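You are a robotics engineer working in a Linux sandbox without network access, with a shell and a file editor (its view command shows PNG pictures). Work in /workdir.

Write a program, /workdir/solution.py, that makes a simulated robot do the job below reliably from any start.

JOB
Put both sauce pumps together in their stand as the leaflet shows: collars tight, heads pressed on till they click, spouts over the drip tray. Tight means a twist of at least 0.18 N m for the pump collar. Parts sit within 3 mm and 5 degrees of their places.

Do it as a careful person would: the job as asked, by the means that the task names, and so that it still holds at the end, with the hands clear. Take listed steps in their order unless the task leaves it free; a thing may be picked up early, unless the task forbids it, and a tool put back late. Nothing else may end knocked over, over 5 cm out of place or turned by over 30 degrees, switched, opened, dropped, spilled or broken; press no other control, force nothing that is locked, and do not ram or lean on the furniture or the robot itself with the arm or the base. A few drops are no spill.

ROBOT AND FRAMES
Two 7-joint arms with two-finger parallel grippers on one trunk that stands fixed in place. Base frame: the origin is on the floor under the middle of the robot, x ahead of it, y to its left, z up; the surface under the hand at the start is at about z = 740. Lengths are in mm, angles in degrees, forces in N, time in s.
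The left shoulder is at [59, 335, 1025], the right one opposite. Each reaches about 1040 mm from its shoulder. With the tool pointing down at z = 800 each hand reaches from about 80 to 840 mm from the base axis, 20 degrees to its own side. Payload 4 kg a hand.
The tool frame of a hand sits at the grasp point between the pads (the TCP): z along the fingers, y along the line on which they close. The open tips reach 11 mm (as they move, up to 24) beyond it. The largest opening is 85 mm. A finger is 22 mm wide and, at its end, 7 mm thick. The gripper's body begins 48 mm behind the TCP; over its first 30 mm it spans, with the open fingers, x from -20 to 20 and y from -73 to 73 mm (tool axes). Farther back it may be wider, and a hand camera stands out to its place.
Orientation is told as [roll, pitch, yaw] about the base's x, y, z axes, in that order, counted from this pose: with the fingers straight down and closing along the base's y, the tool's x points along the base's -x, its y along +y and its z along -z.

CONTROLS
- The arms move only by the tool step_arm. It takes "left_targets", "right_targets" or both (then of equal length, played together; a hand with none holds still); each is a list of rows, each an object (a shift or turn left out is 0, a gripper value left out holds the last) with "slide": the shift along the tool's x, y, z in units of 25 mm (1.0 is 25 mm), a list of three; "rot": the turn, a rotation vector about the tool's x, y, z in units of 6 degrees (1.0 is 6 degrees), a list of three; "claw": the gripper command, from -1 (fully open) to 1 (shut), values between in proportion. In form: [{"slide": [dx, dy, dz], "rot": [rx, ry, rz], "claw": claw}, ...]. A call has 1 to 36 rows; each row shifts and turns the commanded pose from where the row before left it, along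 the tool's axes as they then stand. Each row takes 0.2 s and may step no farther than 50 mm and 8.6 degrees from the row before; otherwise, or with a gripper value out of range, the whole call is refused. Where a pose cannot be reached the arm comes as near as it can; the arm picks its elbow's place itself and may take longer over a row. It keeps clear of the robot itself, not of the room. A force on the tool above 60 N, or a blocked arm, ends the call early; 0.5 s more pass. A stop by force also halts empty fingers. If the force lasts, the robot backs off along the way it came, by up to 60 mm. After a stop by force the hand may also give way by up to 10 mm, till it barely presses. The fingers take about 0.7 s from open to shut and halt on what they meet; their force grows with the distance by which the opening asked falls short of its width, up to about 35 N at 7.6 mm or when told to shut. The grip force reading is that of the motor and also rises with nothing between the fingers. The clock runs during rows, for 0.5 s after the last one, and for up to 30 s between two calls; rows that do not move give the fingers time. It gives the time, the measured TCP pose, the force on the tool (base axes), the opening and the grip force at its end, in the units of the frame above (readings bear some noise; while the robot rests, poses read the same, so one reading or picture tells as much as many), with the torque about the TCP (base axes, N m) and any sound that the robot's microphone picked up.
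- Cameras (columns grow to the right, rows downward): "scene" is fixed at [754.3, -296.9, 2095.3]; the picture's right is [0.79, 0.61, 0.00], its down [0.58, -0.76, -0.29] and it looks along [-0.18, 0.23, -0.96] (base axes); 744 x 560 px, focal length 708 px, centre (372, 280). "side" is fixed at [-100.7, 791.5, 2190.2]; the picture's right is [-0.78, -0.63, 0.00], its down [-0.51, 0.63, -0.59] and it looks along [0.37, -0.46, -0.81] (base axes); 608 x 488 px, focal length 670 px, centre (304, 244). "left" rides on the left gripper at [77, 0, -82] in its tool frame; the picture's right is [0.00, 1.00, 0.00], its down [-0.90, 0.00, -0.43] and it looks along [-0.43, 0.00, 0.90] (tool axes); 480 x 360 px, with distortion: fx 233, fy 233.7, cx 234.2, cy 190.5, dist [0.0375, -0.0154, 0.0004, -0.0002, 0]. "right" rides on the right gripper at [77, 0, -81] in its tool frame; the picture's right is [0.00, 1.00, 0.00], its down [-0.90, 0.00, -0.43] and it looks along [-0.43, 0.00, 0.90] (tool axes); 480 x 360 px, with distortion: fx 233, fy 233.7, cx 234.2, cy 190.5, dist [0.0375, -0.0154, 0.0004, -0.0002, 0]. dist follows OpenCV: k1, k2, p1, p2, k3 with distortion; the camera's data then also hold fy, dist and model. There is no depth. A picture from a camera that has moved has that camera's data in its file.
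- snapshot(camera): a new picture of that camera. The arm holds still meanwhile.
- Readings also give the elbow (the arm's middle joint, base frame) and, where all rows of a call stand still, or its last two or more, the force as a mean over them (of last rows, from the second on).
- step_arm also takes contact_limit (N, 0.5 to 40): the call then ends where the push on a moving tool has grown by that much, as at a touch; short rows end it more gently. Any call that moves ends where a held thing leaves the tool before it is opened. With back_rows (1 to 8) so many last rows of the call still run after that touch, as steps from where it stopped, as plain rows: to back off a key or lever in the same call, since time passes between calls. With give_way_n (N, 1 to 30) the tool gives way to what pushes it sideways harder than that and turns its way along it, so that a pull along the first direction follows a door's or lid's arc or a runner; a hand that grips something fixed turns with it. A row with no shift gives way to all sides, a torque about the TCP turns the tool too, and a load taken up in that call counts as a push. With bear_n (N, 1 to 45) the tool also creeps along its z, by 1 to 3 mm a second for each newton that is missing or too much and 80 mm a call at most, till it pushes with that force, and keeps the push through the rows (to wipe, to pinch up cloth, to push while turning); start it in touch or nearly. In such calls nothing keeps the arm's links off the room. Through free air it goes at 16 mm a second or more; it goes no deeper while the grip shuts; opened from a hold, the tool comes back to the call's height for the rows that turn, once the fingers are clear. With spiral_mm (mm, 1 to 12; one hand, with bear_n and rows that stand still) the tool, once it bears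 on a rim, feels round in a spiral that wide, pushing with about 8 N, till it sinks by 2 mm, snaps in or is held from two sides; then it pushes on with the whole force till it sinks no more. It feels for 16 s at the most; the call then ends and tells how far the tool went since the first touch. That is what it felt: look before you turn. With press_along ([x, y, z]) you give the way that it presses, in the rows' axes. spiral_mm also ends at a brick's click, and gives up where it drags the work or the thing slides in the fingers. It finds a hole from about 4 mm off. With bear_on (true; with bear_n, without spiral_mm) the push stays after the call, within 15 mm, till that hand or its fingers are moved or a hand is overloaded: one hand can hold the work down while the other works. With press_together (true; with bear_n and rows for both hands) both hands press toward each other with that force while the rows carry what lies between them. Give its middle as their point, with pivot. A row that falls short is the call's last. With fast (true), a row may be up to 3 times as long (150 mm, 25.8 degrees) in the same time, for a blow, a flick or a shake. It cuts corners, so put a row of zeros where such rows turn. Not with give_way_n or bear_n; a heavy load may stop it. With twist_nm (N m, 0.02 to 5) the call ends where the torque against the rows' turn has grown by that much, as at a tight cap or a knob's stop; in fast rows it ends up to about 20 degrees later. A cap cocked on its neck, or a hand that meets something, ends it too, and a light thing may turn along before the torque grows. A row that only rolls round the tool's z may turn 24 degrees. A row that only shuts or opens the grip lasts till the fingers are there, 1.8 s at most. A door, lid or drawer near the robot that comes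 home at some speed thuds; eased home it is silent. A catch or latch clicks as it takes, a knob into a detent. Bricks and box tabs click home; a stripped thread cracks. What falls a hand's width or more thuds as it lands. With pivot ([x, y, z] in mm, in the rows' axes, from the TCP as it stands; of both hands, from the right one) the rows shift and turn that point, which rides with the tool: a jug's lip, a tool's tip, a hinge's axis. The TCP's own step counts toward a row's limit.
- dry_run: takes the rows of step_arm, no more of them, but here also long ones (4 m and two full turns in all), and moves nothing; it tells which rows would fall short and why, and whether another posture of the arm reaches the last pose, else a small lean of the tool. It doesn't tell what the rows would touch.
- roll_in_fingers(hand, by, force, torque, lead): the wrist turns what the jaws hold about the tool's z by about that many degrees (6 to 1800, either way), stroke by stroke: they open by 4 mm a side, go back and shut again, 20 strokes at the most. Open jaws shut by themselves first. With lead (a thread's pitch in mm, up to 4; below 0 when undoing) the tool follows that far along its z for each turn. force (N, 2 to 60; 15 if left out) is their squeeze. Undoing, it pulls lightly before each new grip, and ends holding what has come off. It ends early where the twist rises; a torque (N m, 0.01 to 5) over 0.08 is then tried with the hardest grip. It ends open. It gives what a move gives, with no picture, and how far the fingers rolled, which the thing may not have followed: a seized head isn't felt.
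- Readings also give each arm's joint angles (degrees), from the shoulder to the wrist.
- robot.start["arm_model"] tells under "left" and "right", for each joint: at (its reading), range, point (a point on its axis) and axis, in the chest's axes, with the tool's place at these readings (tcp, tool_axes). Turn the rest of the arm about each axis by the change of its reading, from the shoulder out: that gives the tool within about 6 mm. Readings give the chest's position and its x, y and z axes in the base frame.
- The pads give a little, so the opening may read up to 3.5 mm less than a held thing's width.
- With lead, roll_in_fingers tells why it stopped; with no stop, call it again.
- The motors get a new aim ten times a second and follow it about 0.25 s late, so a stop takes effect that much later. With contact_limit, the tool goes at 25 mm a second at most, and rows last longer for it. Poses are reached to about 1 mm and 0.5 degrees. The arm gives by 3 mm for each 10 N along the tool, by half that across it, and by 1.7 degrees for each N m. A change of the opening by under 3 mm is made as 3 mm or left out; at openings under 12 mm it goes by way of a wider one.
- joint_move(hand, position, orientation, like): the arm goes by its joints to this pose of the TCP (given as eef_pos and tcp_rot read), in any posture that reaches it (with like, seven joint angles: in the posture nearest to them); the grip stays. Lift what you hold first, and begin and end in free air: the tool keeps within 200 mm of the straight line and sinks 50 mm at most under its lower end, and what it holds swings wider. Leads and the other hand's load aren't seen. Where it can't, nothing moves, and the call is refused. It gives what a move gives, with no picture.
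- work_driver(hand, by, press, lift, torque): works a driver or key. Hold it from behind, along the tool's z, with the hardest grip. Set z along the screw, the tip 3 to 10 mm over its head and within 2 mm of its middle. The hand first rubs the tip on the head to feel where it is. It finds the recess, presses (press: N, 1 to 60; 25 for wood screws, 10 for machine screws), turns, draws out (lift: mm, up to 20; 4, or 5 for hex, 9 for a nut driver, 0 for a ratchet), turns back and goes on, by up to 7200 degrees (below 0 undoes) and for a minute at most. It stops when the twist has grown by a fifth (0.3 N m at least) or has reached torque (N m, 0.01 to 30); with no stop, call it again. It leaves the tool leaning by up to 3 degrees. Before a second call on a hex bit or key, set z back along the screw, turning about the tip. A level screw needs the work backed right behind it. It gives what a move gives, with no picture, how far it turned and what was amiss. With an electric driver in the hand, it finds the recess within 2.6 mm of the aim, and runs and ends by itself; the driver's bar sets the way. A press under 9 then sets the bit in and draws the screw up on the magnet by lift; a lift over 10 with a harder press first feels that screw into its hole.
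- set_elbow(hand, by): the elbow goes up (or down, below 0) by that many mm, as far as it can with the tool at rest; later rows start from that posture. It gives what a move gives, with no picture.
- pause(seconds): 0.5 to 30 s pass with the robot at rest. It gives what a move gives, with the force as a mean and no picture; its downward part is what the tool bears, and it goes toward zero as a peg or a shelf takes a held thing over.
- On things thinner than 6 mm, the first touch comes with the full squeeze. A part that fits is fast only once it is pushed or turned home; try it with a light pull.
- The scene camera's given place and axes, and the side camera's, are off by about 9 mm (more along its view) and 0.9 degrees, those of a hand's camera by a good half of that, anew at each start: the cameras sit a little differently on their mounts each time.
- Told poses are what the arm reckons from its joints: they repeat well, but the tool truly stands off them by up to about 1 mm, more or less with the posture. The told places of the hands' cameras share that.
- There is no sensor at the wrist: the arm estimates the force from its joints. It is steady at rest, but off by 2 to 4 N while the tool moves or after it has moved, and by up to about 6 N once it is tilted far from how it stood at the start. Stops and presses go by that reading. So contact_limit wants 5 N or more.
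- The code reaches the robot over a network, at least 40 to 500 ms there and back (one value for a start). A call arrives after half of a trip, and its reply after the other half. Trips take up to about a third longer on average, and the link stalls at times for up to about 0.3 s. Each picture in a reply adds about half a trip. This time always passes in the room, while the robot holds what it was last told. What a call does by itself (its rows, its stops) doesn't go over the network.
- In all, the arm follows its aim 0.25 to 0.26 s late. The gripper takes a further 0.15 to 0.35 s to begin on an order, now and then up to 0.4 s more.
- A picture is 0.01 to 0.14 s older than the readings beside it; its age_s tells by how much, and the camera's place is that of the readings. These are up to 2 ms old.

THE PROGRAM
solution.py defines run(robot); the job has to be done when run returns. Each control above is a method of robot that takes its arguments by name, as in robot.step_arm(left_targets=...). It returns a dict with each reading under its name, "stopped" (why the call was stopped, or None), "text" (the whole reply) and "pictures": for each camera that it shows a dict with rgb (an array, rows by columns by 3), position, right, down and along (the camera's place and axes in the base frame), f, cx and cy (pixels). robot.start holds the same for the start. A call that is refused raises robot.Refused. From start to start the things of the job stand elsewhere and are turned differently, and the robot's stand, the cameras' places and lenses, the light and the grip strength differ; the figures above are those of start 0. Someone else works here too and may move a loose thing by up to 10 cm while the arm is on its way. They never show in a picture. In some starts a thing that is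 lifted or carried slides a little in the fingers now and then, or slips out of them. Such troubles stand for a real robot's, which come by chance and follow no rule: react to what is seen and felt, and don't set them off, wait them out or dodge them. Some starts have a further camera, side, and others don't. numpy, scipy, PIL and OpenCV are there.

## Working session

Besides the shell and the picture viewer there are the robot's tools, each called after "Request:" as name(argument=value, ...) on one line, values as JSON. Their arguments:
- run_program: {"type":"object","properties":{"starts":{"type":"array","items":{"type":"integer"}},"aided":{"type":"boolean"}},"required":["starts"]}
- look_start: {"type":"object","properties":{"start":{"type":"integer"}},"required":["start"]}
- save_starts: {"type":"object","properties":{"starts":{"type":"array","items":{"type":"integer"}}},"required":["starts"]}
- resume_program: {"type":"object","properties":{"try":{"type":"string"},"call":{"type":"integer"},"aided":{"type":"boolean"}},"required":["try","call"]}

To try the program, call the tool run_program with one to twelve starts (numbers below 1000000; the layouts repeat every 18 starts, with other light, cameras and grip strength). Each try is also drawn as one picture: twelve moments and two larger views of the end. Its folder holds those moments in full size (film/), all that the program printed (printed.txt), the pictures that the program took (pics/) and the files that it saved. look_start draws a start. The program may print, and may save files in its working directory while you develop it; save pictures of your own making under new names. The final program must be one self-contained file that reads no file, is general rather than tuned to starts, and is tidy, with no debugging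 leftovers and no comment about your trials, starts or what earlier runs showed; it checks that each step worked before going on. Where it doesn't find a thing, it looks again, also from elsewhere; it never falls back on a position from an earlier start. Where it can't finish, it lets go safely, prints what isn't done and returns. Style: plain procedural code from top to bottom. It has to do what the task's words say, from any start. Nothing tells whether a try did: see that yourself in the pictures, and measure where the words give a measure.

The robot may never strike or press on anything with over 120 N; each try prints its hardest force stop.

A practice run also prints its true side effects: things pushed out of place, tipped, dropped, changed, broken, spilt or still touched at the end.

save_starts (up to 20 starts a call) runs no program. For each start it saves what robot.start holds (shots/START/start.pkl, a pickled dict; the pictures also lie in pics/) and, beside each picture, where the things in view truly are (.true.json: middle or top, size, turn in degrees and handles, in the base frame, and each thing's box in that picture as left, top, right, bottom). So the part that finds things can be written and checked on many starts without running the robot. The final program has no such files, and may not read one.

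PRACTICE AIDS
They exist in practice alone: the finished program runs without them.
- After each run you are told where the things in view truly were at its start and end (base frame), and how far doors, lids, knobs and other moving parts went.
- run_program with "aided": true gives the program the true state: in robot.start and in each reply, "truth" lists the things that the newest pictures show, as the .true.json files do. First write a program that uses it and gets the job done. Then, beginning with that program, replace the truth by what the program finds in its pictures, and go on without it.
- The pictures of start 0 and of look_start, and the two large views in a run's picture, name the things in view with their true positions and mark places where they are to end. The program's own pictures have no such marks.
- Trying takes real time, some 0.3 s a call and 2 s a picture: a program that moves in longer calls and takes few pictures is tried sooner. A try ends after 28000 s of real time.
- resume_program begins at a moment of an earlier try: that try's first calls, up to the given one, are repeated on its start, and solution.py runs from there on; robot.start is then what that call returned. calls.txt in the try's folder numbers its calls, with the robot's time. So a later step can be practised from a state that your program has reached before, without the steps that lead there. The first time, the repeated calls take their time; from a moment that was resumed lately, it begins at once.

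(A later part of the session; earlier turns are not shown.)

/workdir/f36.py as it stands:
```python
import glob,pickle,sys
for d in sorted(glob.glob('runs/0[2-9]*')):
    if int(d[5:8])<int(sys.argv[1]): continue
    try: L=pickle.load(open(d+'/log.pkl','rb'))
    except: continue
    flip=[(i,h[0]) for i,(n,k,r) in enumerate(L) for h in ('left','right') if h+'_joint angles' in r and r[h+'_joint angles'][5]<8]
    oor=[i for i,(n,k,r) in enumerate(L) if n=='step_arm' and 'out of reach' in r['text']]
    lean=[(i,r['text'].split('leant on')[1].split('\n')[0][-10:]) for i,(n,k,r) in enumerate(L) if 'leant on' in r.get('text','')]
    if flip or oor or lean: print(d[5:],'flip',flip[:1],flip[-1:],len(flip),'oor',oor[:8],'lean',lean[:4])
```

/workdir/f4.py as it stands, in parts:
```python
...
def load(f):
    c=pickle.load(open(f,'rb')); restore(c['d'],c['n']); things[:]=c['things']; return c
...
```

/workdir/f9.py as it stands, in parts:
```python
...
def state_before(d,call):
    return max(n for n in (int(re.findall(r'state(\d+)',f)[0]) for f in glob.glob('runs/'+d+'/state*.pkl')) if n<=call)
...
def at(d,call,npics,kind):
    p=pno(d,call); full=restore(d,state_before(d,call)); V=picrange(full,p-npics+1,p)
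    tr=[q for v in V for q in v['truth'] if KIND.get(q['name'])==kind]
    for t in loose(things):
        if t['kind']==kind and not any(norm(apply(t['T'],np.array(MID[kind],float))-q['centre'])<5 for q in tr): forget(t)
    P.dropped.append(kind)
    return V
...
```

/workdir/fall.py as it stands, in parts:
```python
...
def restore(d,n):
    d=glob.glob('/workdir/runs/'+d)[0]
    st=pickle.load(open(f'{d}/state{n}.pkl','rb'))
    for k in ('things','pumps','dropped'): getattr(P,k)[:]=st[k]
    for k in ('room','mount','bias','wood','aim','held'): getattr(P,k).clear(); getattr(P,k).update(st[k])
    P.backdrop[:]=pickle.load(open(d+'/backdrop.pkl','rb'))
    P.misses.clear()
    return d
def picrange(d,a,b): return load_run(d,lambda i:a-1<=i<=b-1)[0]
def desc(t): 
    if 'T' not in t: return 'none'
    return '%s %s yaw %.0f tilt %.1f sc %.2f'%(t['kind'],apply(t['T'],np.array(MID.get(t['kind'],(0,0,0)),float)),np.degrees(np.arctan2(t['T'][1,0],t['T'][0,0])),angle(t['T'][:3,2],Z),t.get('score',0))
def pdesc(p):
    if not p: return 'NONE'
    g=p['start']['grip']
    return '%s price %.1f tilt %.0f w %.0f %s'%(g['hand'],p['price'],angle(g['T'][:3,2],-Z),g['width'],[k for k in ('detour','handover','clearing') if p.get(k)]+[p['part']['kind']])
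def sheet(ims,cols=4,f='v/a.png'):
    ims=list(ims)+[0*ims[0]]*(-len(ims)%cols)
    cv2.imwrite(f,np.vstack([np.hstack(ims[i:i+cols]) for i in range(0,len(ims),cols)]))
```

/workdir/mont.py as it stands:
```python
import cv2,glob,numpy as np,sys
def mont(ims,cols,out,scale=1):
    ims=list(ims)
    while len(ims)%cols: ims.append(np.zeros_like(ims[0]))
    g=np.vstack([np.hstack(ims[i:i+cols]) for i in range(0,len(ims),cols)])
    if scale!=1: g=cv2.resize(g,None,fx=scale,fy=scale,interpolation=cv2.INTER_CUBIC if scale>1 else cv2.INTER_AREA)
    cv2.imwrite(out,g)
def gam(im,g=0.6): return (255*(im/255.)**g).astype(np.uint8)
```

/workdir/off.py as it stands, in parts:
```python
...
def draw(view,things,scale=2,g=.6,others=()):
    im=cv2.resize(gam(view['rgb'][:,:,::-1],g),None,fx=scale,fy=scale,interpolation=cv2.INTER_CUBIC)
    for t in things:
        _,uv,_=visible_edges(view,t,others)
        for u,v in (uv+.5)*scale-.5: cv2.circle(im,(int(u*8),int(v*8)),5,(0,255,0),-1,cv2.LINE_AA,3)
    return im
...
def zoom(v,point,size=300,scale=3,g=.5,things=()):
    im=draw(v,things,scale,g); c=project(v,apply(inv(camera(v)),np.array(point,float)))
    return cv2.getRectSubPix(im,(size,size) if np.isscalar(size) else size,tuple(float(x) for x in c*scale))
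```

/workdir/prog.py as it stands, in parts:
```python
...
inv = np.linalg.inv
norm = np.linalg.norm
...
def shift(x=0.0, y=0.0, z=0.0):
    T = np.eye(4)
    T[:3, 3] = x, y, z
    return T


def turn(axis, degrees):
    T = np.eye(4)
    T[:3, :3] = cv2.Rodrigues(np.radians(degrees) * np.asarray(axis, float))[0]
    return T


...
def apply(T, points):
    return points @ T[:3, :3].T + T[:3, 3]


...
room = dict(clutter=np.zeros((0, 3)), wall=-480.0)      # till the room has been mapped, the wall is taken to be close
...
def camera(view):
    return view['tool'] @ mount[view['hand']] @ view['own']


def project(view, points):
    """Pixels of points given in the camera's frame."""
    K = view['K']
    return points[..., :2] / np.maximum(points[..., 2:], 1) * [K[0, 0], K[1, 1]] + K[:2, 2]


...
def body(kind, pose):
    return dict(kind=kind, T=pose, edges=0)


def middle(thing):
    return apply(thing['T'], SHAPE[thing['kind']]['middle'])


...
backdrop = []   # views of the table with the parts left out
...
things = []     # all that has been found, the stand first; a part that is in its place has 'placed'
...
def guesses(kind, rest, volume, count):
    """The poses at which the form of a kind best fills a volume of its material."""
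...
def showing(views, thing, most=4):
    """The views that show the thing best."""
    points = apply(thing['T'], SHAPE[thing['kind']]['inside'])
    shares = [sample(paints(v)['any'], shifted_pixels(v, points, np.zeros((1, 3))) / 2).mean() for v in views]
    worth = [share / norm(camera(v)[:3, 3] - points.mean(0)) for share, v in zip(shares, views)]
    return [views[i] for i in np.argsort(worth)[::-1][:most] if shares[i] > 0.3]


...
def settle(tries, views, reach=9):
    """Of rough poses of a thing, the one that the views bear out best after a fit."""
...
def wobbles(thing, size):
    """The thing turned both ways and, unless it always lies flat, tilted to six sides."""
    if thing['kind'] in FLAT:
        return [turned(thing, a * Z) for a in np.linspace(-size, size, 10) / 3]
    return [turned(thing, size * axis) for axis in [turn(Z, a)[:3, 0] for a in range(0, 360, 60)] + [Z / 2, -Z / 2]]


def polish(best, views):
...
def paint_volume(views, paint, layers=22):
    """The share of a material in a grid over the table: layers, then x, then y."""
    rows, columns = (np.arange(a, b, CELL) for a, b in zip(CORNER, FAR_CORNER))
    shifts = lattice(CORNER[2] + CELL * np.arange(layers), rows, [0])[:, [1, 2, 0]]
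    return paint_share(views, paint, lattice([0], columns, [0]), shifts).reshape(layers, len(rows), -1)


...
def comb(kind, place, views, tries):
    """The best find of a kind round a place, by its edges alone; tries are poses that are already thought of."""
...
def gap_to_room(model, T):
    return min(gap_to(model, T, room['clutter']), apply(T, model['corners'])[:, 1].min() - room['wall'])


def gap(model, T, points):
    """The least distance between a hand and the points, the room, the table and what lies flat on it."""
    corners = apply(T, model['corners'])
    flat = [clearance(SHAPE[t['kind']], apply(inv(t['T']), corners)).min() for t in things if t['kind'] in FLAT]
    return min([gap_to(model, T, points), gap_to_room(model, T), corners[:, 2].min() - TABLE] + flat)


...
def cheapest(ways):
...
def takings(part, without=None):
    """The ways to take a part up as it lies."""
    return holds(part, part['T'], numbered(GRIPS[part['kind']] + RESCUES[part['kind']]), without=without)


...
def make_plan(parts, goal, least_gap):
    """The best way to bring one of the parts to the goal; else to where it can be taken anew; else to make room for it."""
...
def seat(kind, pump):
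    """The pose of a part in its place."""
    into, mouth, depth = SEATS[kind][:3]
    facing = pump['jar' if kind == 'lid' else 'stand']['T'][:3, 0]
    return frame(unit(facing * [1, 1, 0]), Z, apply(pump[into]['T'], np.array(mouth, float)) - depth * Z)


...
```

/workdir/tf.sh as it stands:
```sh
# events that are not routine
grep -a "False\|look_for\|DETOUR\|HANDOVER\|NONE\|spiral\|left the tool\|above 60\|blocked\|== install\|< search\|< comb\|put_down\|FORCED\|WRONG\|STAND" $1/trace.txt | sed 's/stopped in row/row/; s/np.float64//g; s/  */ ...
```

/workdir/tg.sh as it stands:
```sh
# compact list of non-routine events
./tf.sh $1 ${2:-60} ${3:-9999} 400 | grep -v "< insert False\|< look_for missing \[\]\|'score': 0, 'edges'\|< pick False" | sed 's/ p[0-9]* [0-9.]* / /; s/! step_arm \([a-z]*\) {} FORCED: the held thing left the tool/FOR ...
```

```bash
cd /workdir && ./tg.sh runs/033_start274 | tail -30; echo; ./tg.sh runs/033_start270 | tail -50; cat f9.py; python f36.py 33
```

```text
 60 search tray [ 326 -219 759] yaw 20 tilt 0 sc 0.75 | err [-1 0 0] tyaw 20 ttilt 0
 60 search lid [414 401 752. ] yaw 57 tilt 0 sc 1.00 | err [-1 -0 0. ] tyaw -124 ttilt 0 
 60 search lid [ 554 -194 762] yaw 90 tilt 0 sc 0.94 | err [-0 0 0] tyaw -90 ttilt 0 
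 60 search head [ 584 -418 753] yaw -2 tilt 0 sc 1.06 | err [-1 1 0] tyaw -2 ttilt 0 
 60 search head [277 201 760] yaw -31 tilt 7 sc 0.93 | err [-1 0 0] tyaw -31 ttilt 7 
 60 search collar [591 188 763] yaw 0 tilt 0 sc 0.96 | err [-0 -0 0] tyaw -90 ttilt 0 
 60 search collar [ 366 -328 763] yaw -0 tilt 0 sc 0.96 | err [-0 0 0] tyaw -99 ttilt 0 
 60 search barrel [ 430 -366 786] yaw -0 tilt 0 sc 0.94 | err [-0 0 0] tyaw -76 ttilt 0 
 60 search barrel [407 211 796] yaw 0 tilt 0 sc 0.86 | err [-0 -0 0] tyaw -152 ttilt 0 
 60 search plunger [ 498 -253 801. ] yaw 0 tilt 0 sc 0.73 | err [-0 0 0. ] tyaw 169 ttilt 0
 60 search plunger [351 218 801. ] yaw -7 tilt 0 sc 0.74 | err [-0 -0 -0. ] tyaw 161 ttilt 0
 60 search ball [518 164 757. ] yaw 0 tilt 0 sc 1.16 | err [-0 -0 -0. ] tyaw -161 ttilt 0 
 60 search ball [ 420 -308 757. ] yaw 0 tilt 0 sc 1.10 | err [-0 0 0. ] tyaw 31 ttilt 0 
 117 == install lid
 128 ! step_arm left {} row 4 (left hand): the held thing left the tool; the commanded pose is now the [] [407, 375, 909]
 130 put_down None
 145 search lid [410 403. 752. ] yaw 55 tilt 0 sc 0.94 | err [-1 -0. 0. ] tyaw -125 ttilt 0 
 152 comb lid [411 402 751] yaw -124 tilt 0 sc 0.94 | err [-0 -0 -0] tyaw -125 ttilt 0 edges 1052 at [410 403. 746]
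 375 == install head
 387 ! step_arm right {} row 11 (right hand): the held thing left the tool; the commanded pose is now th ['heard: thud'] [544
 389 put_down None
 406 search head [ 718 -236 753] yaw 62 tilt 81 sc 0.67 | err [-0 1 0] tyaw 65 ttilt 79
 414 comb head [ 718 -237. 752] yaw 56 tilt 79 sc 0.70 | err [-0 1. -0] tyaw 65 ttilt 79 edges 666 at [ 700 -237 755. ]
 414 make_plan NONE 
 432 search head [ 718 -236 753] yaw 63 tilt 81 sc 0.63 | err [-0 1 0] tyaw 65 ttilt 79
 440 comb head [ 718 -236 752] yaw 58 tilt 79 sc 0.68 | err [-0 1 -0] tyaw 65 ttilt 79 edges 654 at [ 700 -237 754]
 440 make_plan NONE 
 457 search head [ 718 -236 753] yaw 63 tilt 80 sc 0.66 | err [-0 1 0] tyaw 65 ttilt 79
 465 comb head [ 718 -237. 752] yaw 62 tilt 79 sc 0.67 | err [-0 1. -0] tyaw 65 ttilt 79 edges 655 at [ 700 -237 754]
 465 make_plan NONE 

 63 search left mat [538 246 738] yaw -4 tilt 0 sc 0.78 
 63 search right mat [ 538 -241 738] yaw 1 tilt 0 sc 0.76 
 63 search strawberry jar [724 271. 786] yaw 61 tilt 100 sc 0.88 | err [ 1 -0. -0] tyaw -119 ttilt 11
 63 search chocolate jar [ 683 -310 788] yaw 8 tilt 0 sc 0.92 | err [-0 0 -0] tyaw -172 ttilt 0 
 63 search tray [ 373 -244 759] yaw 67 tilt 0 sc 0.80 | err [-0 0 0] tyaw -113 ttilt 0
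 63 search lid [ 670 -187 761] yaw 151 tilt 0 sc 1.00 | err [ 0 0 -0] tyaw -29 ttilt 0 
 63 search lid [649 188 762] yaw 86 tilt 0 sc 0.94 | err [-0 0 0] tyaw -94 ttilt 0 
 63 search head [ 478 -273 763] yaw 1 tilt 0 sc 1.00 | err [0 0 0] tyaw 1 ttilt 0 
 63 search head [405 311 760] yaw -120 tilt 6 sc 0.99 | err [-0 0 0] tyaw -121 ttilt 7 
 63 search collar [474 186 763] yaw -0 tilt 0 sc 1.12 | err [0 0 0] tyaw -94 ttilt 0 
 63 search collar [ 477. -177 763] yaw -0 tilt 0 sc 1.11 | err [-0. 0 0] tyaw -89 ttilt 0 
 63 search barrel [586 298 796] yaw -0 tilt 0 sc 0.99 | err [-0 0 0] tyaw 16 ttilt 0 
 63 search barrel [ 497 -365 786] yaw -0 tilt 0 sc 0.92 | err [-0 0 0] tyaw 42 ttilt 0 
 63 search plunger [530. 249 801. ] yaw -0 tilt 0 sc 0.78 | err [0. 0 0. ] tyaw 32 ttilt 0
 63 search plunger [ 531 -298 801. ] yaw -7 tilt 0 sc 0.78 | err [-0 0 -0. ] tyaw 90 ttilt 0
 63 search ball [581 153 757. ] yaw 0 tilt 0 sc 1.13 | err [-0 0 0. ] tyaw -77 ttilt 0 
 63 search ball [ 606 -275 757. ] yaw -0 tilt 0 sc 1.10 | err [ 0 -0 -0. ] tyaw 2 ttilt 0 
 63 == install strawberry jar
 64 make_plan left price 3 tilt 150 w 54 HANDOVER at [719 273 787] 
 90 put_down None
 109 ! step_arm right spiral
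 113 ! step_arm right spiral
 117 ! step_arm right spiral
 125 put_down None
 130 refit False strawberry jar [460. 100. 779.] yaw 80 tilt 0 sc 0.31 | err [-9. 0. 2.] tyaw -99 ttilt 90 
 145 search strawberry jar [468 100 777. ] yaw -99 tilt 90 sc 0.93 | err [-0 0 0. ] tyaw -99 ttilt 90
 263 == install ball
 317 look_for missing ['ball']
 434 == install head
 445 ! step_arm right {} row 8 (right hand): the held thing left the tool; the commanded pose is now the ['heard: thud'] [545
 447 put_down None
 466 search head [ 511 -230 763] yaw -5 tilt 0 sc 0.99 | err [-0 0 0] tyaw -5 ttilt 0 
 475 comb head [ 511 -230 763] yaw -5 tilt 0 sc 1.12 | err [-0 0 0] tyaw -5 ttilt 0 edges 536 at [ 513 -213 765]
 503 == install head
 513 ! step_arm left {} row 9 (left hand): the held thing left the tool; the commanded pose is now the ['heard: thud'] [468, 
 515 put_down None
 530 search head [463 180 761] yaw 131 tilt 77 sc 0.83 | err [ 0 -0 0] tyaw 131 ttilt 77
 538 comb head [463 181. 761] yaw 135 tilt 78 sc 0.84 | err [ 0 -0. 0] tyaw 131 ttilt 77 edges 660 at [446 177. 763]
 539 make_plan left price 8 tilt 90 w 8 HANDOVER at [446 177 763] 
 567 put_down None
from fall import *
def tracelines(d): return [l for l in open(glob.glob('runs/'+d)[0]+'/trace.txt',errors='ignore')]
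def pno(d,call):
    return [int(l.split()[1][1:]) for l in tracelines(d) if l.split() and l.split()[0]==str(call)][-1]
def state_before(d,call):
    return max(n for n in (int(re.findall(r'state(\d+)',f)[0]) for f in glob.glob('runs/'+d+'/state*.pkl')) if n<=call)
import re
def at(d,call,npics,kind):
    p=pno(d,call); full=restore(d,state_before(d,call)); V=picrange(full,p-npics+1,p)
    tr=[q for v in V for q in v['truth'] if KIND.get(q['name'])==kind]
    for t in loose(things):
        if t['kind']==kind and not any(norm(apply(t['T'],np.array(MID[kind],float))-q['centre'])<5 for q in tr): forget(t)
    P.dropped.append(kind)
    return V
if __name__=='__main__':
    ims=[]
    for d,call,n,kind in [('025_start209',601,7,'head'),('025_start209',668,7,'head'),('025_start210',211,7,'barrel'),('025_start210',232,7,'barrel'),('025_start211',619,14,'head'),('025_start209',774,7,'head')]:
        V=at(d,call,n,kind); t=find(kind,V,{}); S=showing(V,t); print(desc(t),t['edges'],len(S))
        ims.append(zoom(S[0],middle(t),(400,300),2,things=[t]))
    V=at('025_start209',732,17,'head'); t=body('head',shift(437,-94,763))
    ims+=[zoom(v,(437,-94,763),(400,300),2.5) for v in showing(V,t)[:2]]
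    sheet(ims,4)
```

View /workdir/runs/033_start274/film.png

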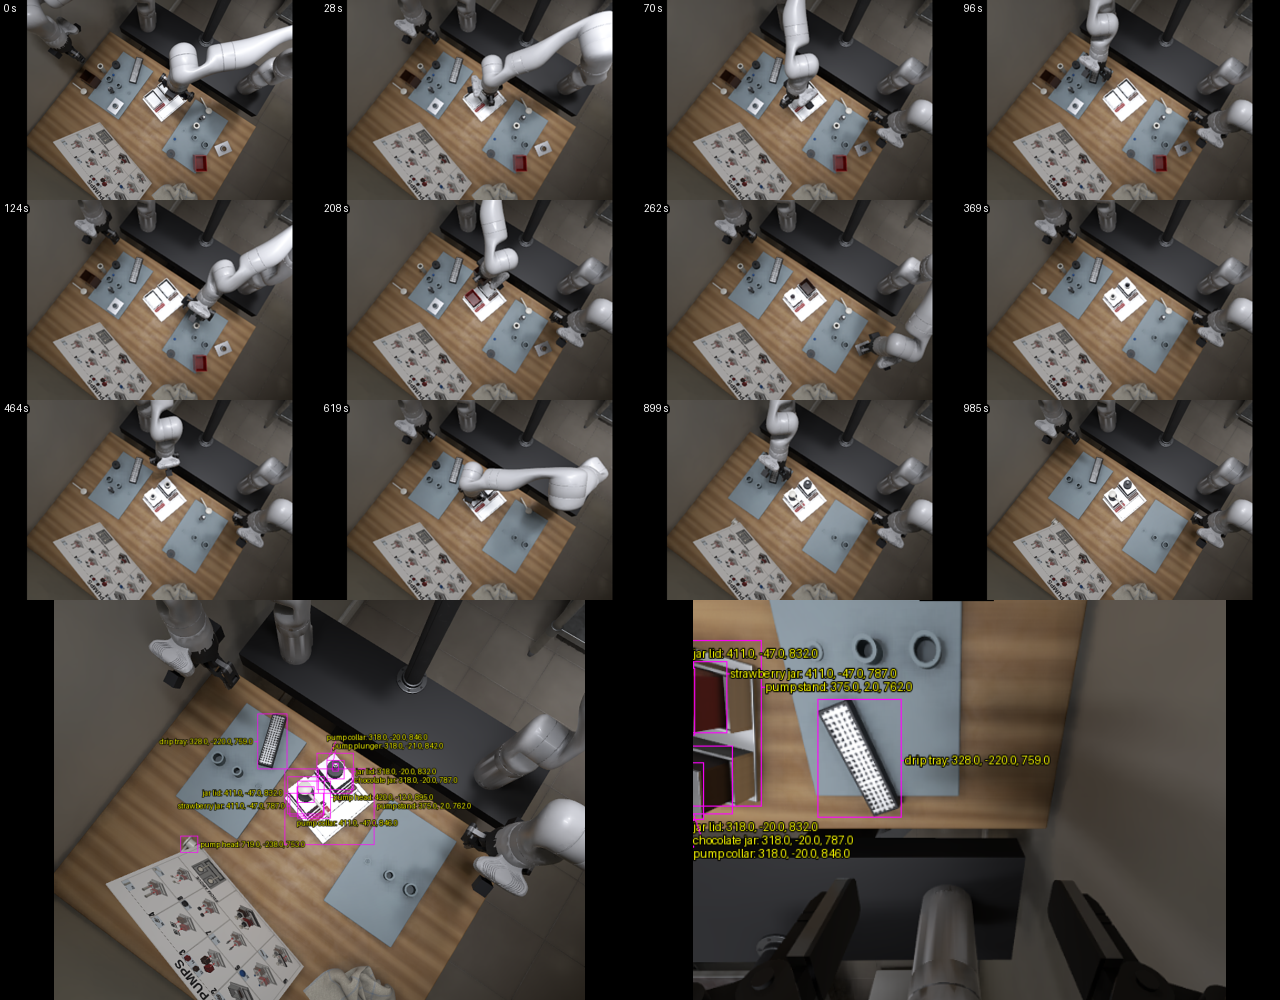

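```bash
cd /workdir && cat fall.py off.py | head -120; cat f38.py | head -60
```

```text
# offline: restore the state of a run at an install, and its later pictures
from off import *
def restore(d,n):
    d=glob.glob('/workdir/runs/'+d)[0]
    st=pickle.load(open(f'{d}/state{n}.pkl','rb'))
    for k in ('things','pumps','dropped'): getattr(P,k)[:]=st[k]
    for k in ('room','mount','bias','wood','aim','held'): getattr(P,k).clear(); getattr(P,k).update(st[k])
    P.backdrop[:]=pickle.load(open(d+'/backdrop.pkl','rb'))
    P.misses.clear()
    return d
def picrange(d,a,b): return load_run(d,lambda i:a-1<=i<=b-1)[0]
def desc(t): 
    if 'T' not in t: return 'none'
    return '%s %s yaw %.0f tilt %.1f sc %.2f'%(t['kind'],apply(t['T'],np.array(MID.get(t['kind'],(0,0,0)),float)),np.degrees(np.arctan2(t['T'][1,0],t['T'][0,0])),angle(t['T'][:3,2],Z),t.get('score',0))
def pdesc(p):
    if not p: return 'NONE'
    g=p['start']['grip']
    return '%s price %.1f tilt %.0f w %.0f %s'%(g['hand'],p['price'],angle(g['T'][:3,2],-Z),g['width'],[k for k in ('detour','handover','clearing') if p.get(k)]+[p['part']['kind']])
def sheet(ims,cols=4,f='v/a.png'):
    ims=list(ims)+[0*ims[0]]*(-len(ims)%cols)
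    cv2.imwrite(f,np.vstack([np.hstack(ims[i:i+cols]) for i in range(0,len(ims),cols)]))
# offline helpers: load program pieces and recorded runs
import glob,pickle,json,time,sys,os
src=''.join(open(f).read()+'\n' for f in sorted(glob.glob('/workdir/src/*.py')))
open('/workdir/prog.py','w').write(src)
import prog as P
from prog import *
from mont import mont,gam
KIND={'pump stand':'stand','jar lid':'lid','pump barrel':'barrel','valve ball':'ball','pump plunger':'plunger','pump collar':'collar','pump head':'head','drip tray':'tray','strawberry jar':'strawberry jar','chocolate jar':'chocolate jar'}
MID={'stand':(0,0,22.5),'lid':(0,0,12),'barrel':(0,0,46.5),'ball':(0,0,0),'plunger':(0,0,51),'collar':(0,0,13.3),'head':(0,-36,13.3),'tray':(0,0,9.5),'strawberry jar':(0,0,39),'chocolate jar':(0,0,39)}
def rundir(s): return sorted(glob.glob(f'/workdir/runs/*_start{s}'))[-1]
def load_run(d,only=None,make=True):
    L=pickle.load(open(d+'/log.pkl','rb')); files=[f for f in sorted(glob.glob(d+'/pics/*.png')) if not os.path.basename(f).startswith('000')]
    views=[];i=0;truth={}
    for n,k,r in L:
        if n=='snapshot':
            f=files[i]; i+=1; h=k['camera']
            if h in HANDS and (only is None or only(i-1)):
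                p=dict(r['pictures'][h]); p['rgb']=cv2.imread(f)[:,:,::-1].copy()
                v=make_view(p,h,P.tool(h),P.reading[h+'_width']); v['file']=f; v['truth']=r.get('truth'); views.append(v)
        elif n!='dry_run': P.reading.update(r)
        for t in r.get('truth',[]):
            if t['name'] in KIND: truth[(t['name'],t['centre'][1]>0 and 'stand' not in t['name'])]=t
    return views,list(truth.values())
def truth_body(t):
    k=KIND[t['name']]; b=body(k,shift(*t['centre'])@turn(Z,t['yaw'])@shift(*(-np.array(MID[k])))); b['truth']=t
    if k=='stand': b['T'][2,3]=740
    return b
def draw(view,things,scale=2,g=.6,others=()):
    im=cv2.resize(gam(view['rgb'][:,:,::-1],g),None,fx=scale,fy=scale,interpolation=cv2.INTER_CUBIC)
    for t in things:
        _,uv,_=visible_edges(view,t,others)
        for u,v in (uv+.5)*scale-.5: cv2.circle(im,(int(u*8),int(v*8)),5,(0,255,0),-1,cv2.LINE_AA,3)
    return im
def crop(view,thing,size=240,scale=3,others=(),g=.6,things=None):
    im=draw(view,things or [thing],scale,g,others); c=project(view,apply(inv(camera(view))@thing['T'],SHAPE[thing['kind']]['inside'].mean(0)))
    return cv2.getRectSubPix(im,(size,size),tuple(float(x) for x in c*scale))
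np.set_printoptions(suppress=True,linewidth=200,precision=2)
def pic(d,n):
    """view of the n-th picture (1-based, as pN in trace) with the mounts of that run"""
    st=pickle.load(open(sorted(glob.glob(d+'/state*.pkl'))[0],'rb')); mount.update(st['mount']); bias.update(st['bias']); wood.update(st['wood'])
    return load_run(d,lambda i:i==n-1)[0][0]
def zoom(v,point,size=300,scale=3,g=.5,things=()):
    im=draw(v,things,scale,g); c=project(v,apply(inv(camera(v)),np.array(point,float)))
    return cv2.getRectSubPix(im,(size,size) if np.isscalar(size) else size,tuple(float(x) for x in c*scale))
from f9 import *
P.feasible=lambda plan:True
def pr(hand,way):
    for T in way:
        e,s,dr=forearm(hand,T[:3,3],T[:3,2]); w=T[:3,3]-309.5*T[:3,2]; sd=unit(np.cross(Z,w-SHOULDER[hand]))
        print(T[:3,3].round(),T[:3,2],'elbow',e.round(),'stretch %.0f bend %.0f swivel %.0f roll %.0f'%(s,angle(dr,T[:3,2]),np.degrees(np.arctan2(T[:3,2]@sd,T[:3,2]@np.cross(sd,dr))),wrist_roll(hand,T)))
if __name__=='__main__':
    d='032_start260'; V=at(d,459,10,'head'); part=comb('head',np.array([555,-495,754.]),V,[]); things.append(part); print(desc(part))
    pump=[p for p in pumps if 'head' not in p][0]
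    p=make_plan([part],shift(z=4.5)@seat('head',pump)); print(pdesc(p))
    a,b=p['start'],p['end']; h=a['grip']['hand']
    pr(h,[a['empty'],a['tool'],a['loaded']]); print()
    pr(h,route(h,a['loaded'],b['loaded'],a['model'],a['model']['corners'])[::2])
    d='032_start265'; restore(d,state_before(d,512))
    part=[t for t in loose(things) if t['kind']=='plunger'][0]; part['T']=shift(551.5,-166.5,752)@turn(Z,94)@turn(X,83.5)@shift(z=-51)
    st=takings(part); best=[]
    for n,ways in st.items():
        for w in ways:
            g=[gap(w['model'],T,w['points']) for T in w['close']]
            best.append((round(min(g),1),n,w['grip']['point'],w['tool'][:3,2].round(2),round(w['strain'],1),round(gap_to(w['model'],w['tool'],w['points'][w['points'][:,2]>760]),1)))
    for b in sorted(best,key=lambda b:-b[0])[:8]: print(b)
```

```bash
cd /workdir && cat > f40.py <<'E'
from f9 import *
P.feasible=lambda plan:True
d='033_start274'; V=at(d,414,10,'head'); part=comb('head',np.array([700,-237,754.]),V,[]); things.append(part); print(desc(part))
print(part['T'])
c=room['clutter']; print('clutter',len(c),c.min(0),c.max(0), 'nearest',norm(c[:,:2]-middle(part)[:2],axis=1).min(), room['wall'])
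room['least gap']=0.5
st=takings(part); best=[]
for n,ways in st.items():
    for w in ways:
        g=[gap(w['model'],T,w['points']) for T in w['close']]
        best.append((round(min(g),1),n,w['grip']['hand'],w['grip']['width'],w['grip']['point'],w['tool'][:3,2].round(2),round(w['strain'],1),round(gap_to_room(w['model'],w['tool']),1),round(cheapest([w])['price'],1)))
for b in sorted(best,key=lambda b:b[-1])[:18]: print(b)
pump=[p for p in pumps if 'head' not in p][0]
for lg in (.5,-2):
    t=time.time(); p=make_plan([part],shift(z=4.5)@seat('head',pump),lg); print(pdesc(p),time.time()-t)
L=pickle.load(open(glob.glob('runs/'+d)[0]+'/log.pkl','rb'))
for i in range(412,418): print(i,L[i][0],L[i][2].get('text','')[:200] if L[i][0]=='dry_run' else '')
E
python f40.py
```

```text
head [ 718.36 -237.01  751.91] yaw 59 tilt 79.5 sc 0.69
[[   0.1    -0.99   -0.07  683.56]
 [   0.17    0.09   -0.98 -220.85]
 [   0.98    0.09    0.18  752.74]
 [   0.      0.      0.      1.  ]]
clutter 2265 [ 680.  -260.   764.1] [ 860.    440.   1127.09] nearest 17.528642785377752 -491.0
(np.float64(-15.7), 405, 'right', 23.4, array([0., 0., 7.]), array([ 0.24, -0.83, -0.5 ]), np.float64(8.5), np.float64(-14.5), inf)
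(np.float64(-12.3), 419, 'right', 23.4, array([0., 0., 7.]), array([ 0.81, -0.16, -0.57]), np.float64(6.5), np.float64(-7.7), inf)
(np.float64(-29.1), 421, 'right', 23.4, array([0., 0., 7.]), array([ 0.76, -0.41, -0.5 ]), np.float64(8.7), np.float64(-7.7), inf)
(np.float64(-23.1), 491, 'right', 23.4, array([0., 0., 7.]), array([ 0.24, -0.83, -0.5 ]), np.float64(5.0), np.float64(-14.5), inf)
(np.float64(-17.3), 493, 'right', 23.4, array([0., 0., 7.]), array([ 0.32, -0.66, -0.68]), np.float64(2.3), np.float64(-17.3), inf)
(np.float64(-19.3), 495, 'right', 23.4, array([0., 0., 7.]), array([ 0.37, -0.44, -0.82]), np.float64(2.1), np.float64(-19.3), inf)
(np.float64(-25.9), 503, 'right', 23.4, array([0., 0., 7.]), array([ 0.66, -0.63, -0.4 ]), np.float64(2.9), np.float64(-7.5), inf)
(np.float64(-29.1), 505, 'right', 23.4, array([0., 0., 7.]), array([ 0.76, -0.41, -0.5 ]), np.float64(2.8), np.float64(-7.7), inf)
(np.float64(-12.3), 507, 'right', 23.4, array([0., 0., 7.]), array([ 0.81, -0.16, -0.57]), np.float64(2.9), np.float64(-7.7), inf)
(np.float64(-13.7), 579, 'right', 7.6, array([  0., -35.,  16.]), array([-0.07,  0.17, -0.98]), np.float64(8.6), np.float64(-13.7), inf)
(np.float64(-3.4), 583, 'right', 7.6, array([  0., -35.,  16.]), array([-0.04,  0.5 , -0.87]), np.float64(4.6), np.float64(-3.4), inf)
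(np.float64(-30.4), 737, 'right', 26.3, array([ 0. ,  0. , 13.1]), array([-0.1 , -0.17, -0.98]), np.float64(10.1), np.float64(-30.4), inf)
(np.float64(-16.7), 739, 'right', 26.3, array([ 0. ,  0. , 13.1]), array([ 0.16, -0.19, -0.97]), np.float64(3.2), np.float64(-16.7), inf)
(np.float64(-7.7), 741, 'right', 26.3, array([ 0. ,  0. , 13.1]), array([ 0.41, -0.19, -0.89]), np.float64(4.1), np.float64(-6.8), inf)
(np.float64(-3.4), 743, 'right', 26.3, array([ 0. ,  0. , 13.1]), array([ 0.63, -0.18, -0.76]), np.float64(10.1), np.float64(1.4), inf)
NONE 0.5472910404205322
NONE 0.5523157119750977
412 snapshot 
413 step_arm 
414 snapshot 
415 step_arm 
416 step_arm 
417 snapshot 
```

```bash
cd /workdir; ls shots | head -50; cat > f41.py <<'E'
import cv2,glob,numpy as np
ims=[]
for s in range(18):
    f=glob.glob(f'shots/{s}/pics/*scene.png')
    if f: ims.append(cv2.resize(cv2.imread(f[0]),(372,280),interpolation=cv2.INTER_AREA))
ims+=[0*ims[0]]*(-len(ims)%5)
cv2.imwrite('v/a.png',np.vstack([np.hstack(ims[i:i+5]) for i in range(0,len(ims),5)]))
E
rm -f v/a.png; python f41.py
```

```text
0
1
10
11
12
13
14
15
16
17
2
3
4
5
6
7
8
9
```

View /workdir/v/a.png

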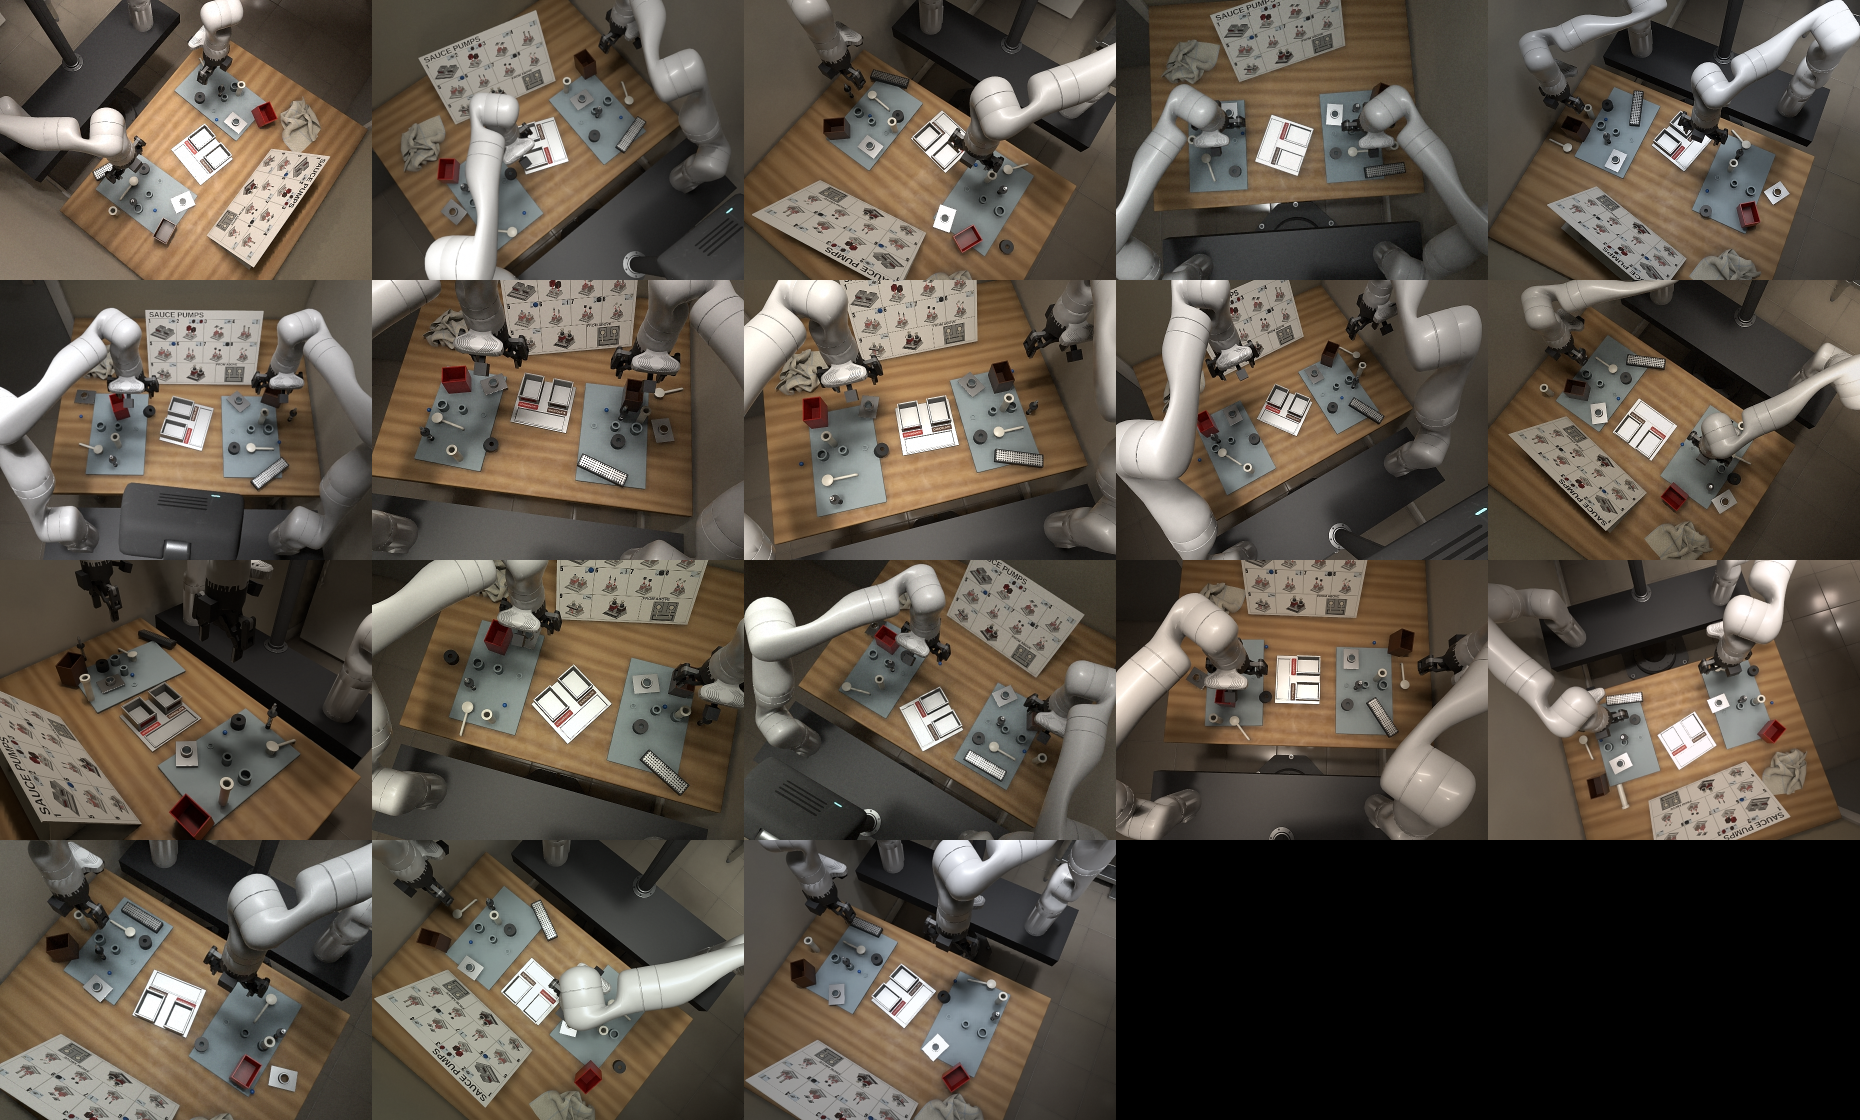

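```bash
cd /workdir && python - <<'E'
import json,glob
for s in (4,0,10,7):
    for f in glob.glob(f'shots/{s}/pics/*scene.true.json'):
        d=json.load(open(f)); d=d if isinstance(d,list) else d.get('things',d)
        print(s,[{k:v for k,v in t.items() if k!='box'} for t in d if 'pump' not in t['name'] and 'jar' not in t['name'] and 'ball' not in t['name'] and 'tray' not in t['name']])
E
cat > f42.py <<'E'
from f9 import *
d='033_start274'; V=at(d,414,10,'head'); part=comb('head',np.array([700,-237,754.]),V,[])
S=showing(V,part,6)
ims=[]
for v in S:
    im=draw(v,[part],3,.6); c=room['clutter']; c=c[c[:,2]>0][::3].copy(); c[:,2]=740
    for u in project(v,apply(inv(camera(v)),c)): cv2.circle(im,tuple(int(x) for x in u*3),2,(0,0,255),-1)
    p=project(v,apply(inv(camera(v)),middle(part)))
    ims.append(cv2.getRectSubPix(im,(600,450),tuple(float(x) for x in p*3)))
sheet(ims,3)
E
rm -f v/a.png; python f42.py
```

```text
4 []
0 []
10 []
7 []
```

View /workdir/v/a.png

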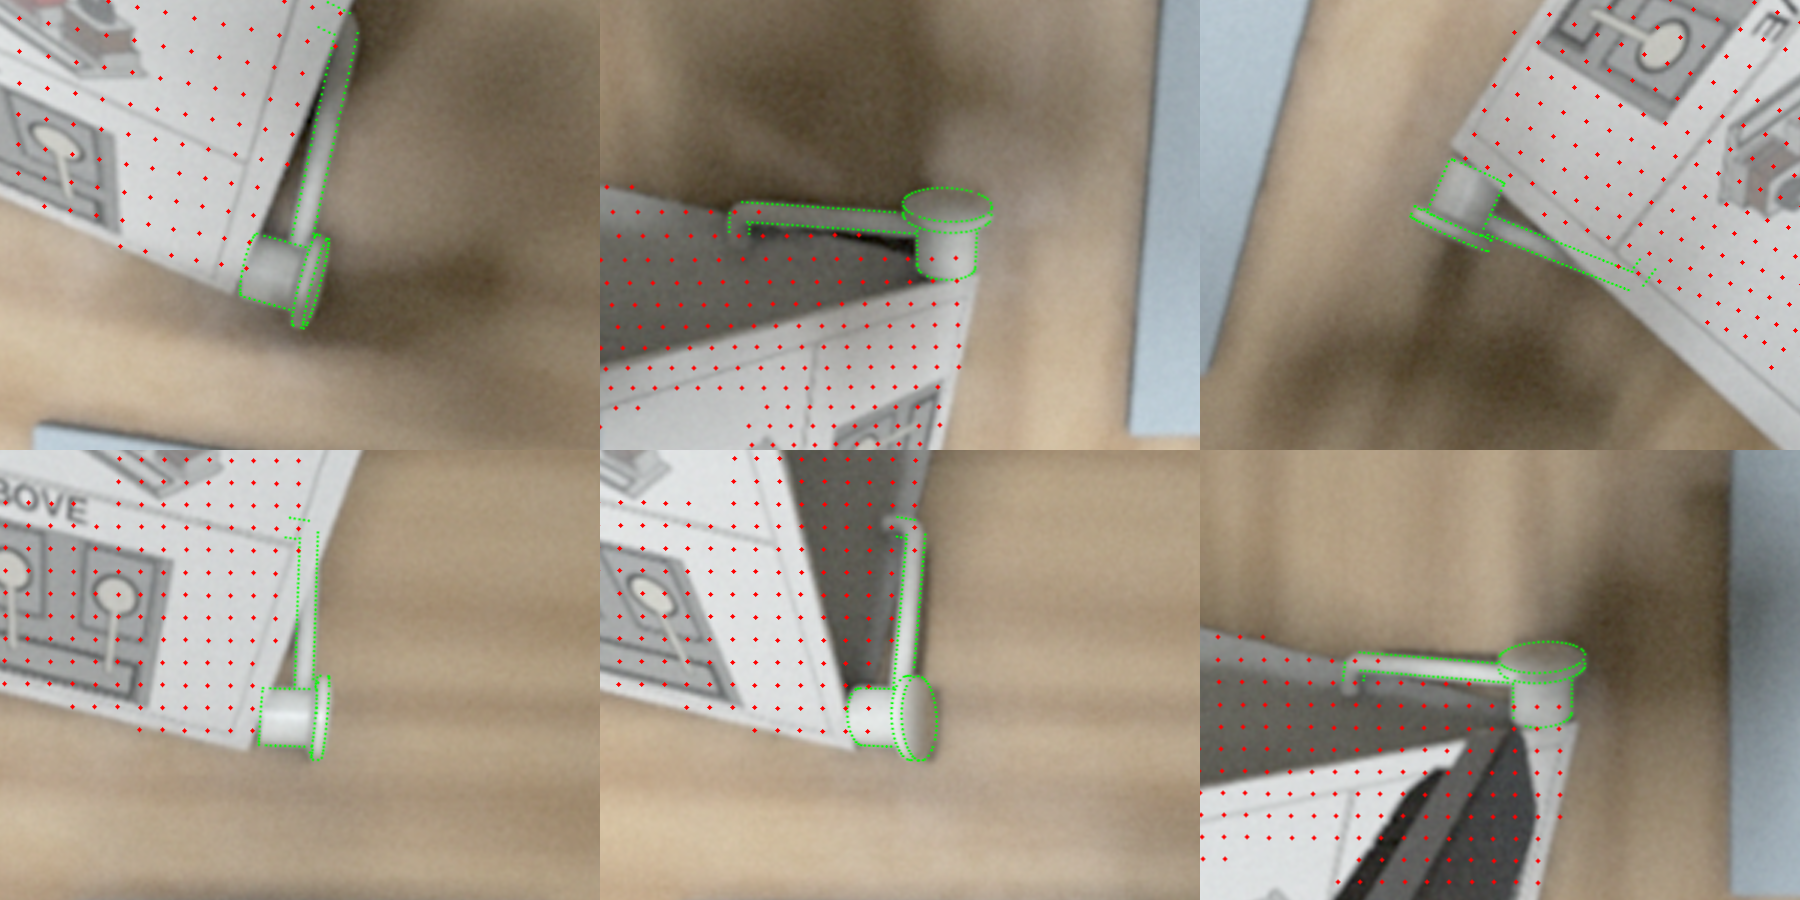

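```bash
cd /workdir && cat t10.py; cat par.sh; cat > f43.py <<'E'
from f9 import *
d='033_start270'; full=restore(d,state_before(d,63)); V=picrange(full,10,23); print(len(V))
jar=[t for t in things if t['kind']=='strawberry jar'][0]; print(desc(jar),jar['edges'])
things[:]=things[:3]; P.backdrop[:]=[]; room['open']=room['open']*0+1
vol=paint_volume(V,'red')
kind='strawberry jar'
tries=guesses(kind,(0,0),vol,40)
for t in tries[:8]: print('guess',desc(t))
b=settle(tries,V); print('upright',desc(b),b['edges'])
b2=settle([t for th in tries[:8] for t in wobbles(th,13)],V); print('tilted',desc(b2),b2['edges'])
b3=polish(max(b,b2,key=worth),V); print('polished',desc(b3),b3['edges'])
up=body(kind,jar['T']@shift(z=39)@turn(X,-90)@shift(z=-39)); up2=body(kind,jar['T']@shift(z=39)@turn(X,90)@shift(z=-39))
up=max(up,up2,key=lambda t:t['T'][2,2]); b4=settle([up],V,3); print('from fallen',desc(b4),b4['edges'])
S=showing(V,jar,4)
sheet([zoom(v,middle(jar),(400,400),3.5,things=[t]) for t in (jar,b3,b4) for v in S],4)
E
rm -f v/a.png; python f43.py
```

```text
from off import *
C=pickle.load(open('cal.pkl','rb')); BB=pickle.load(open('bodies.pkl','rb'))
def dist(a,b):
    return norm(middle(a)-middle(b)), angle(a['T'][:3,2],b['T'][:3,2])*(a['kind']!='ball')
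for s in map(int,sys.argv[1:]):
    mount.clear(); bias.update({h:np.eye(4) for h in HANDS}); things.clear(); backdrop.clear()
    V,tr=load_run(rundir(s)); balance_white(V[0]); balance_white(V[10]); t0=time.time(); txt=''
    B=[truth_body(t) for t in tr]
    G=guesses('stand',(0,0),paint_volume(V[:1],'pale',10),12)
    R=[spot(body('stand',on_table(g['T'])),V[0]) for g in G[:8]]; sup,T=max(R,key=lambda r:r[0])
    eye=camera(V[0])[:3,3]; st=body('stand',on_table(shift(*(T[:3,3]-eye)*(TABLE-T[2,3])/(T[2,3]-eye[2]))@T))
    SV=V[0:4]+V[10:14]; s0=[]
    for v in SV:
        u,T=spot(st,v); s0.append(u); v['own']=inv(camera(v))@st['T']@inv(T)@camera(v)
    calibrate(SV,st); st['T']=on_table(st['T']); st['placed']=True; things.append(st)
    for v in V[4:10]+V[14:]: v['tool']=bias[v['hand']]@v['tool']
    for v in V: v.pop('paints',0)
    VV=V[0:1]+V[4:11]+V[14:20]
    map_room(VV); vol={}
    for kind in missing(): things.append(find(kind,VV,vol))
    for f in things[1:]:
        k=f['kind']; b=[b for b in B if b['kind']==k]
        if b:
            q=min(b,key=lambda q:norm(middle(q)-middle(f)))['truth']; d=norm(apply(f['T'],np.array(MID[k]))-q['centre']),abs(angle(f['T'][:3,2],Z)-q['tilt'])*(k!='ball')
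        else: d=(0,0)
        txt+=f" {k[:3]}{f['score']*100:.0f}"+('T%.0f'%angle(f['T'][:3,2],Z) if k not in FLAT and would_topple(f,neighbours(f,150)) else '')+(f"!!({d[0]:.0f},{d[1]:.0f})" if d[0]>2.5 or d[1]>5 else '')
    print(s,txt,'MISSING' if missing() else '',missing() or '',round(time.time()-t0),flush=True)
export OMP_NUM_THREADS=1 OPENBLAS_NUM_THREADS=1; python -c "import off"; python $1 $(seq 36 44) > /tmp/o1 2>&1 & sleep 2; python $1 $(seq 45 53) > /tmp/o2 2>&1; wait; cat /tmp/o1 /tmp/o2
14
strawberry jar [724.1  270.96 786.58] yaw 61 tilt 100.6 sc 0.88 587
guess strawberry jar [725. 275. 784.] yaw 72 tilt 0.0 sc 0.00
guess strawberry jar [725. 275. 784.] yaw 27 tilt 0.0 sc 0.00
guess strawberry jar [725. 275. 784.] yaw 0 tilt 0.0 sc 0.00
guess strawberry jar [720. 285. 784.] yaw 99 tilt 0.0 sc 0.00
guess strawberry jar [735. 285. 784.] yaw 153 tilt 0.0 sc 0.00
guess strawberry jar [730. 280. 784.] yaw 117 tilt 0.0 sc 0.00
guess strawberry jar [710. 270. 784.] yaw 153 tilt 0.0 sc 0.00
guess strawberry jar [720. 280. 784.] yaw 135 tilt 0.0 sc 0.00
upright strawberry jar [715.2  287.01 789.31] yaw 152 tilt 4.1 sc 0.37 1029
tilted strawberry jar [722.65 272.89 787.86] yaw 63 tilt 7.5 sc 0.34 976
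polished strawberry jar [715.2  287.01 789.31] yaw 152 tilt 4.1 sc 0.37 1029
from fallen strawberry jar [722.59 271.58 786.36] yaw 61 tilt 10.4 sc 0.94 987
```

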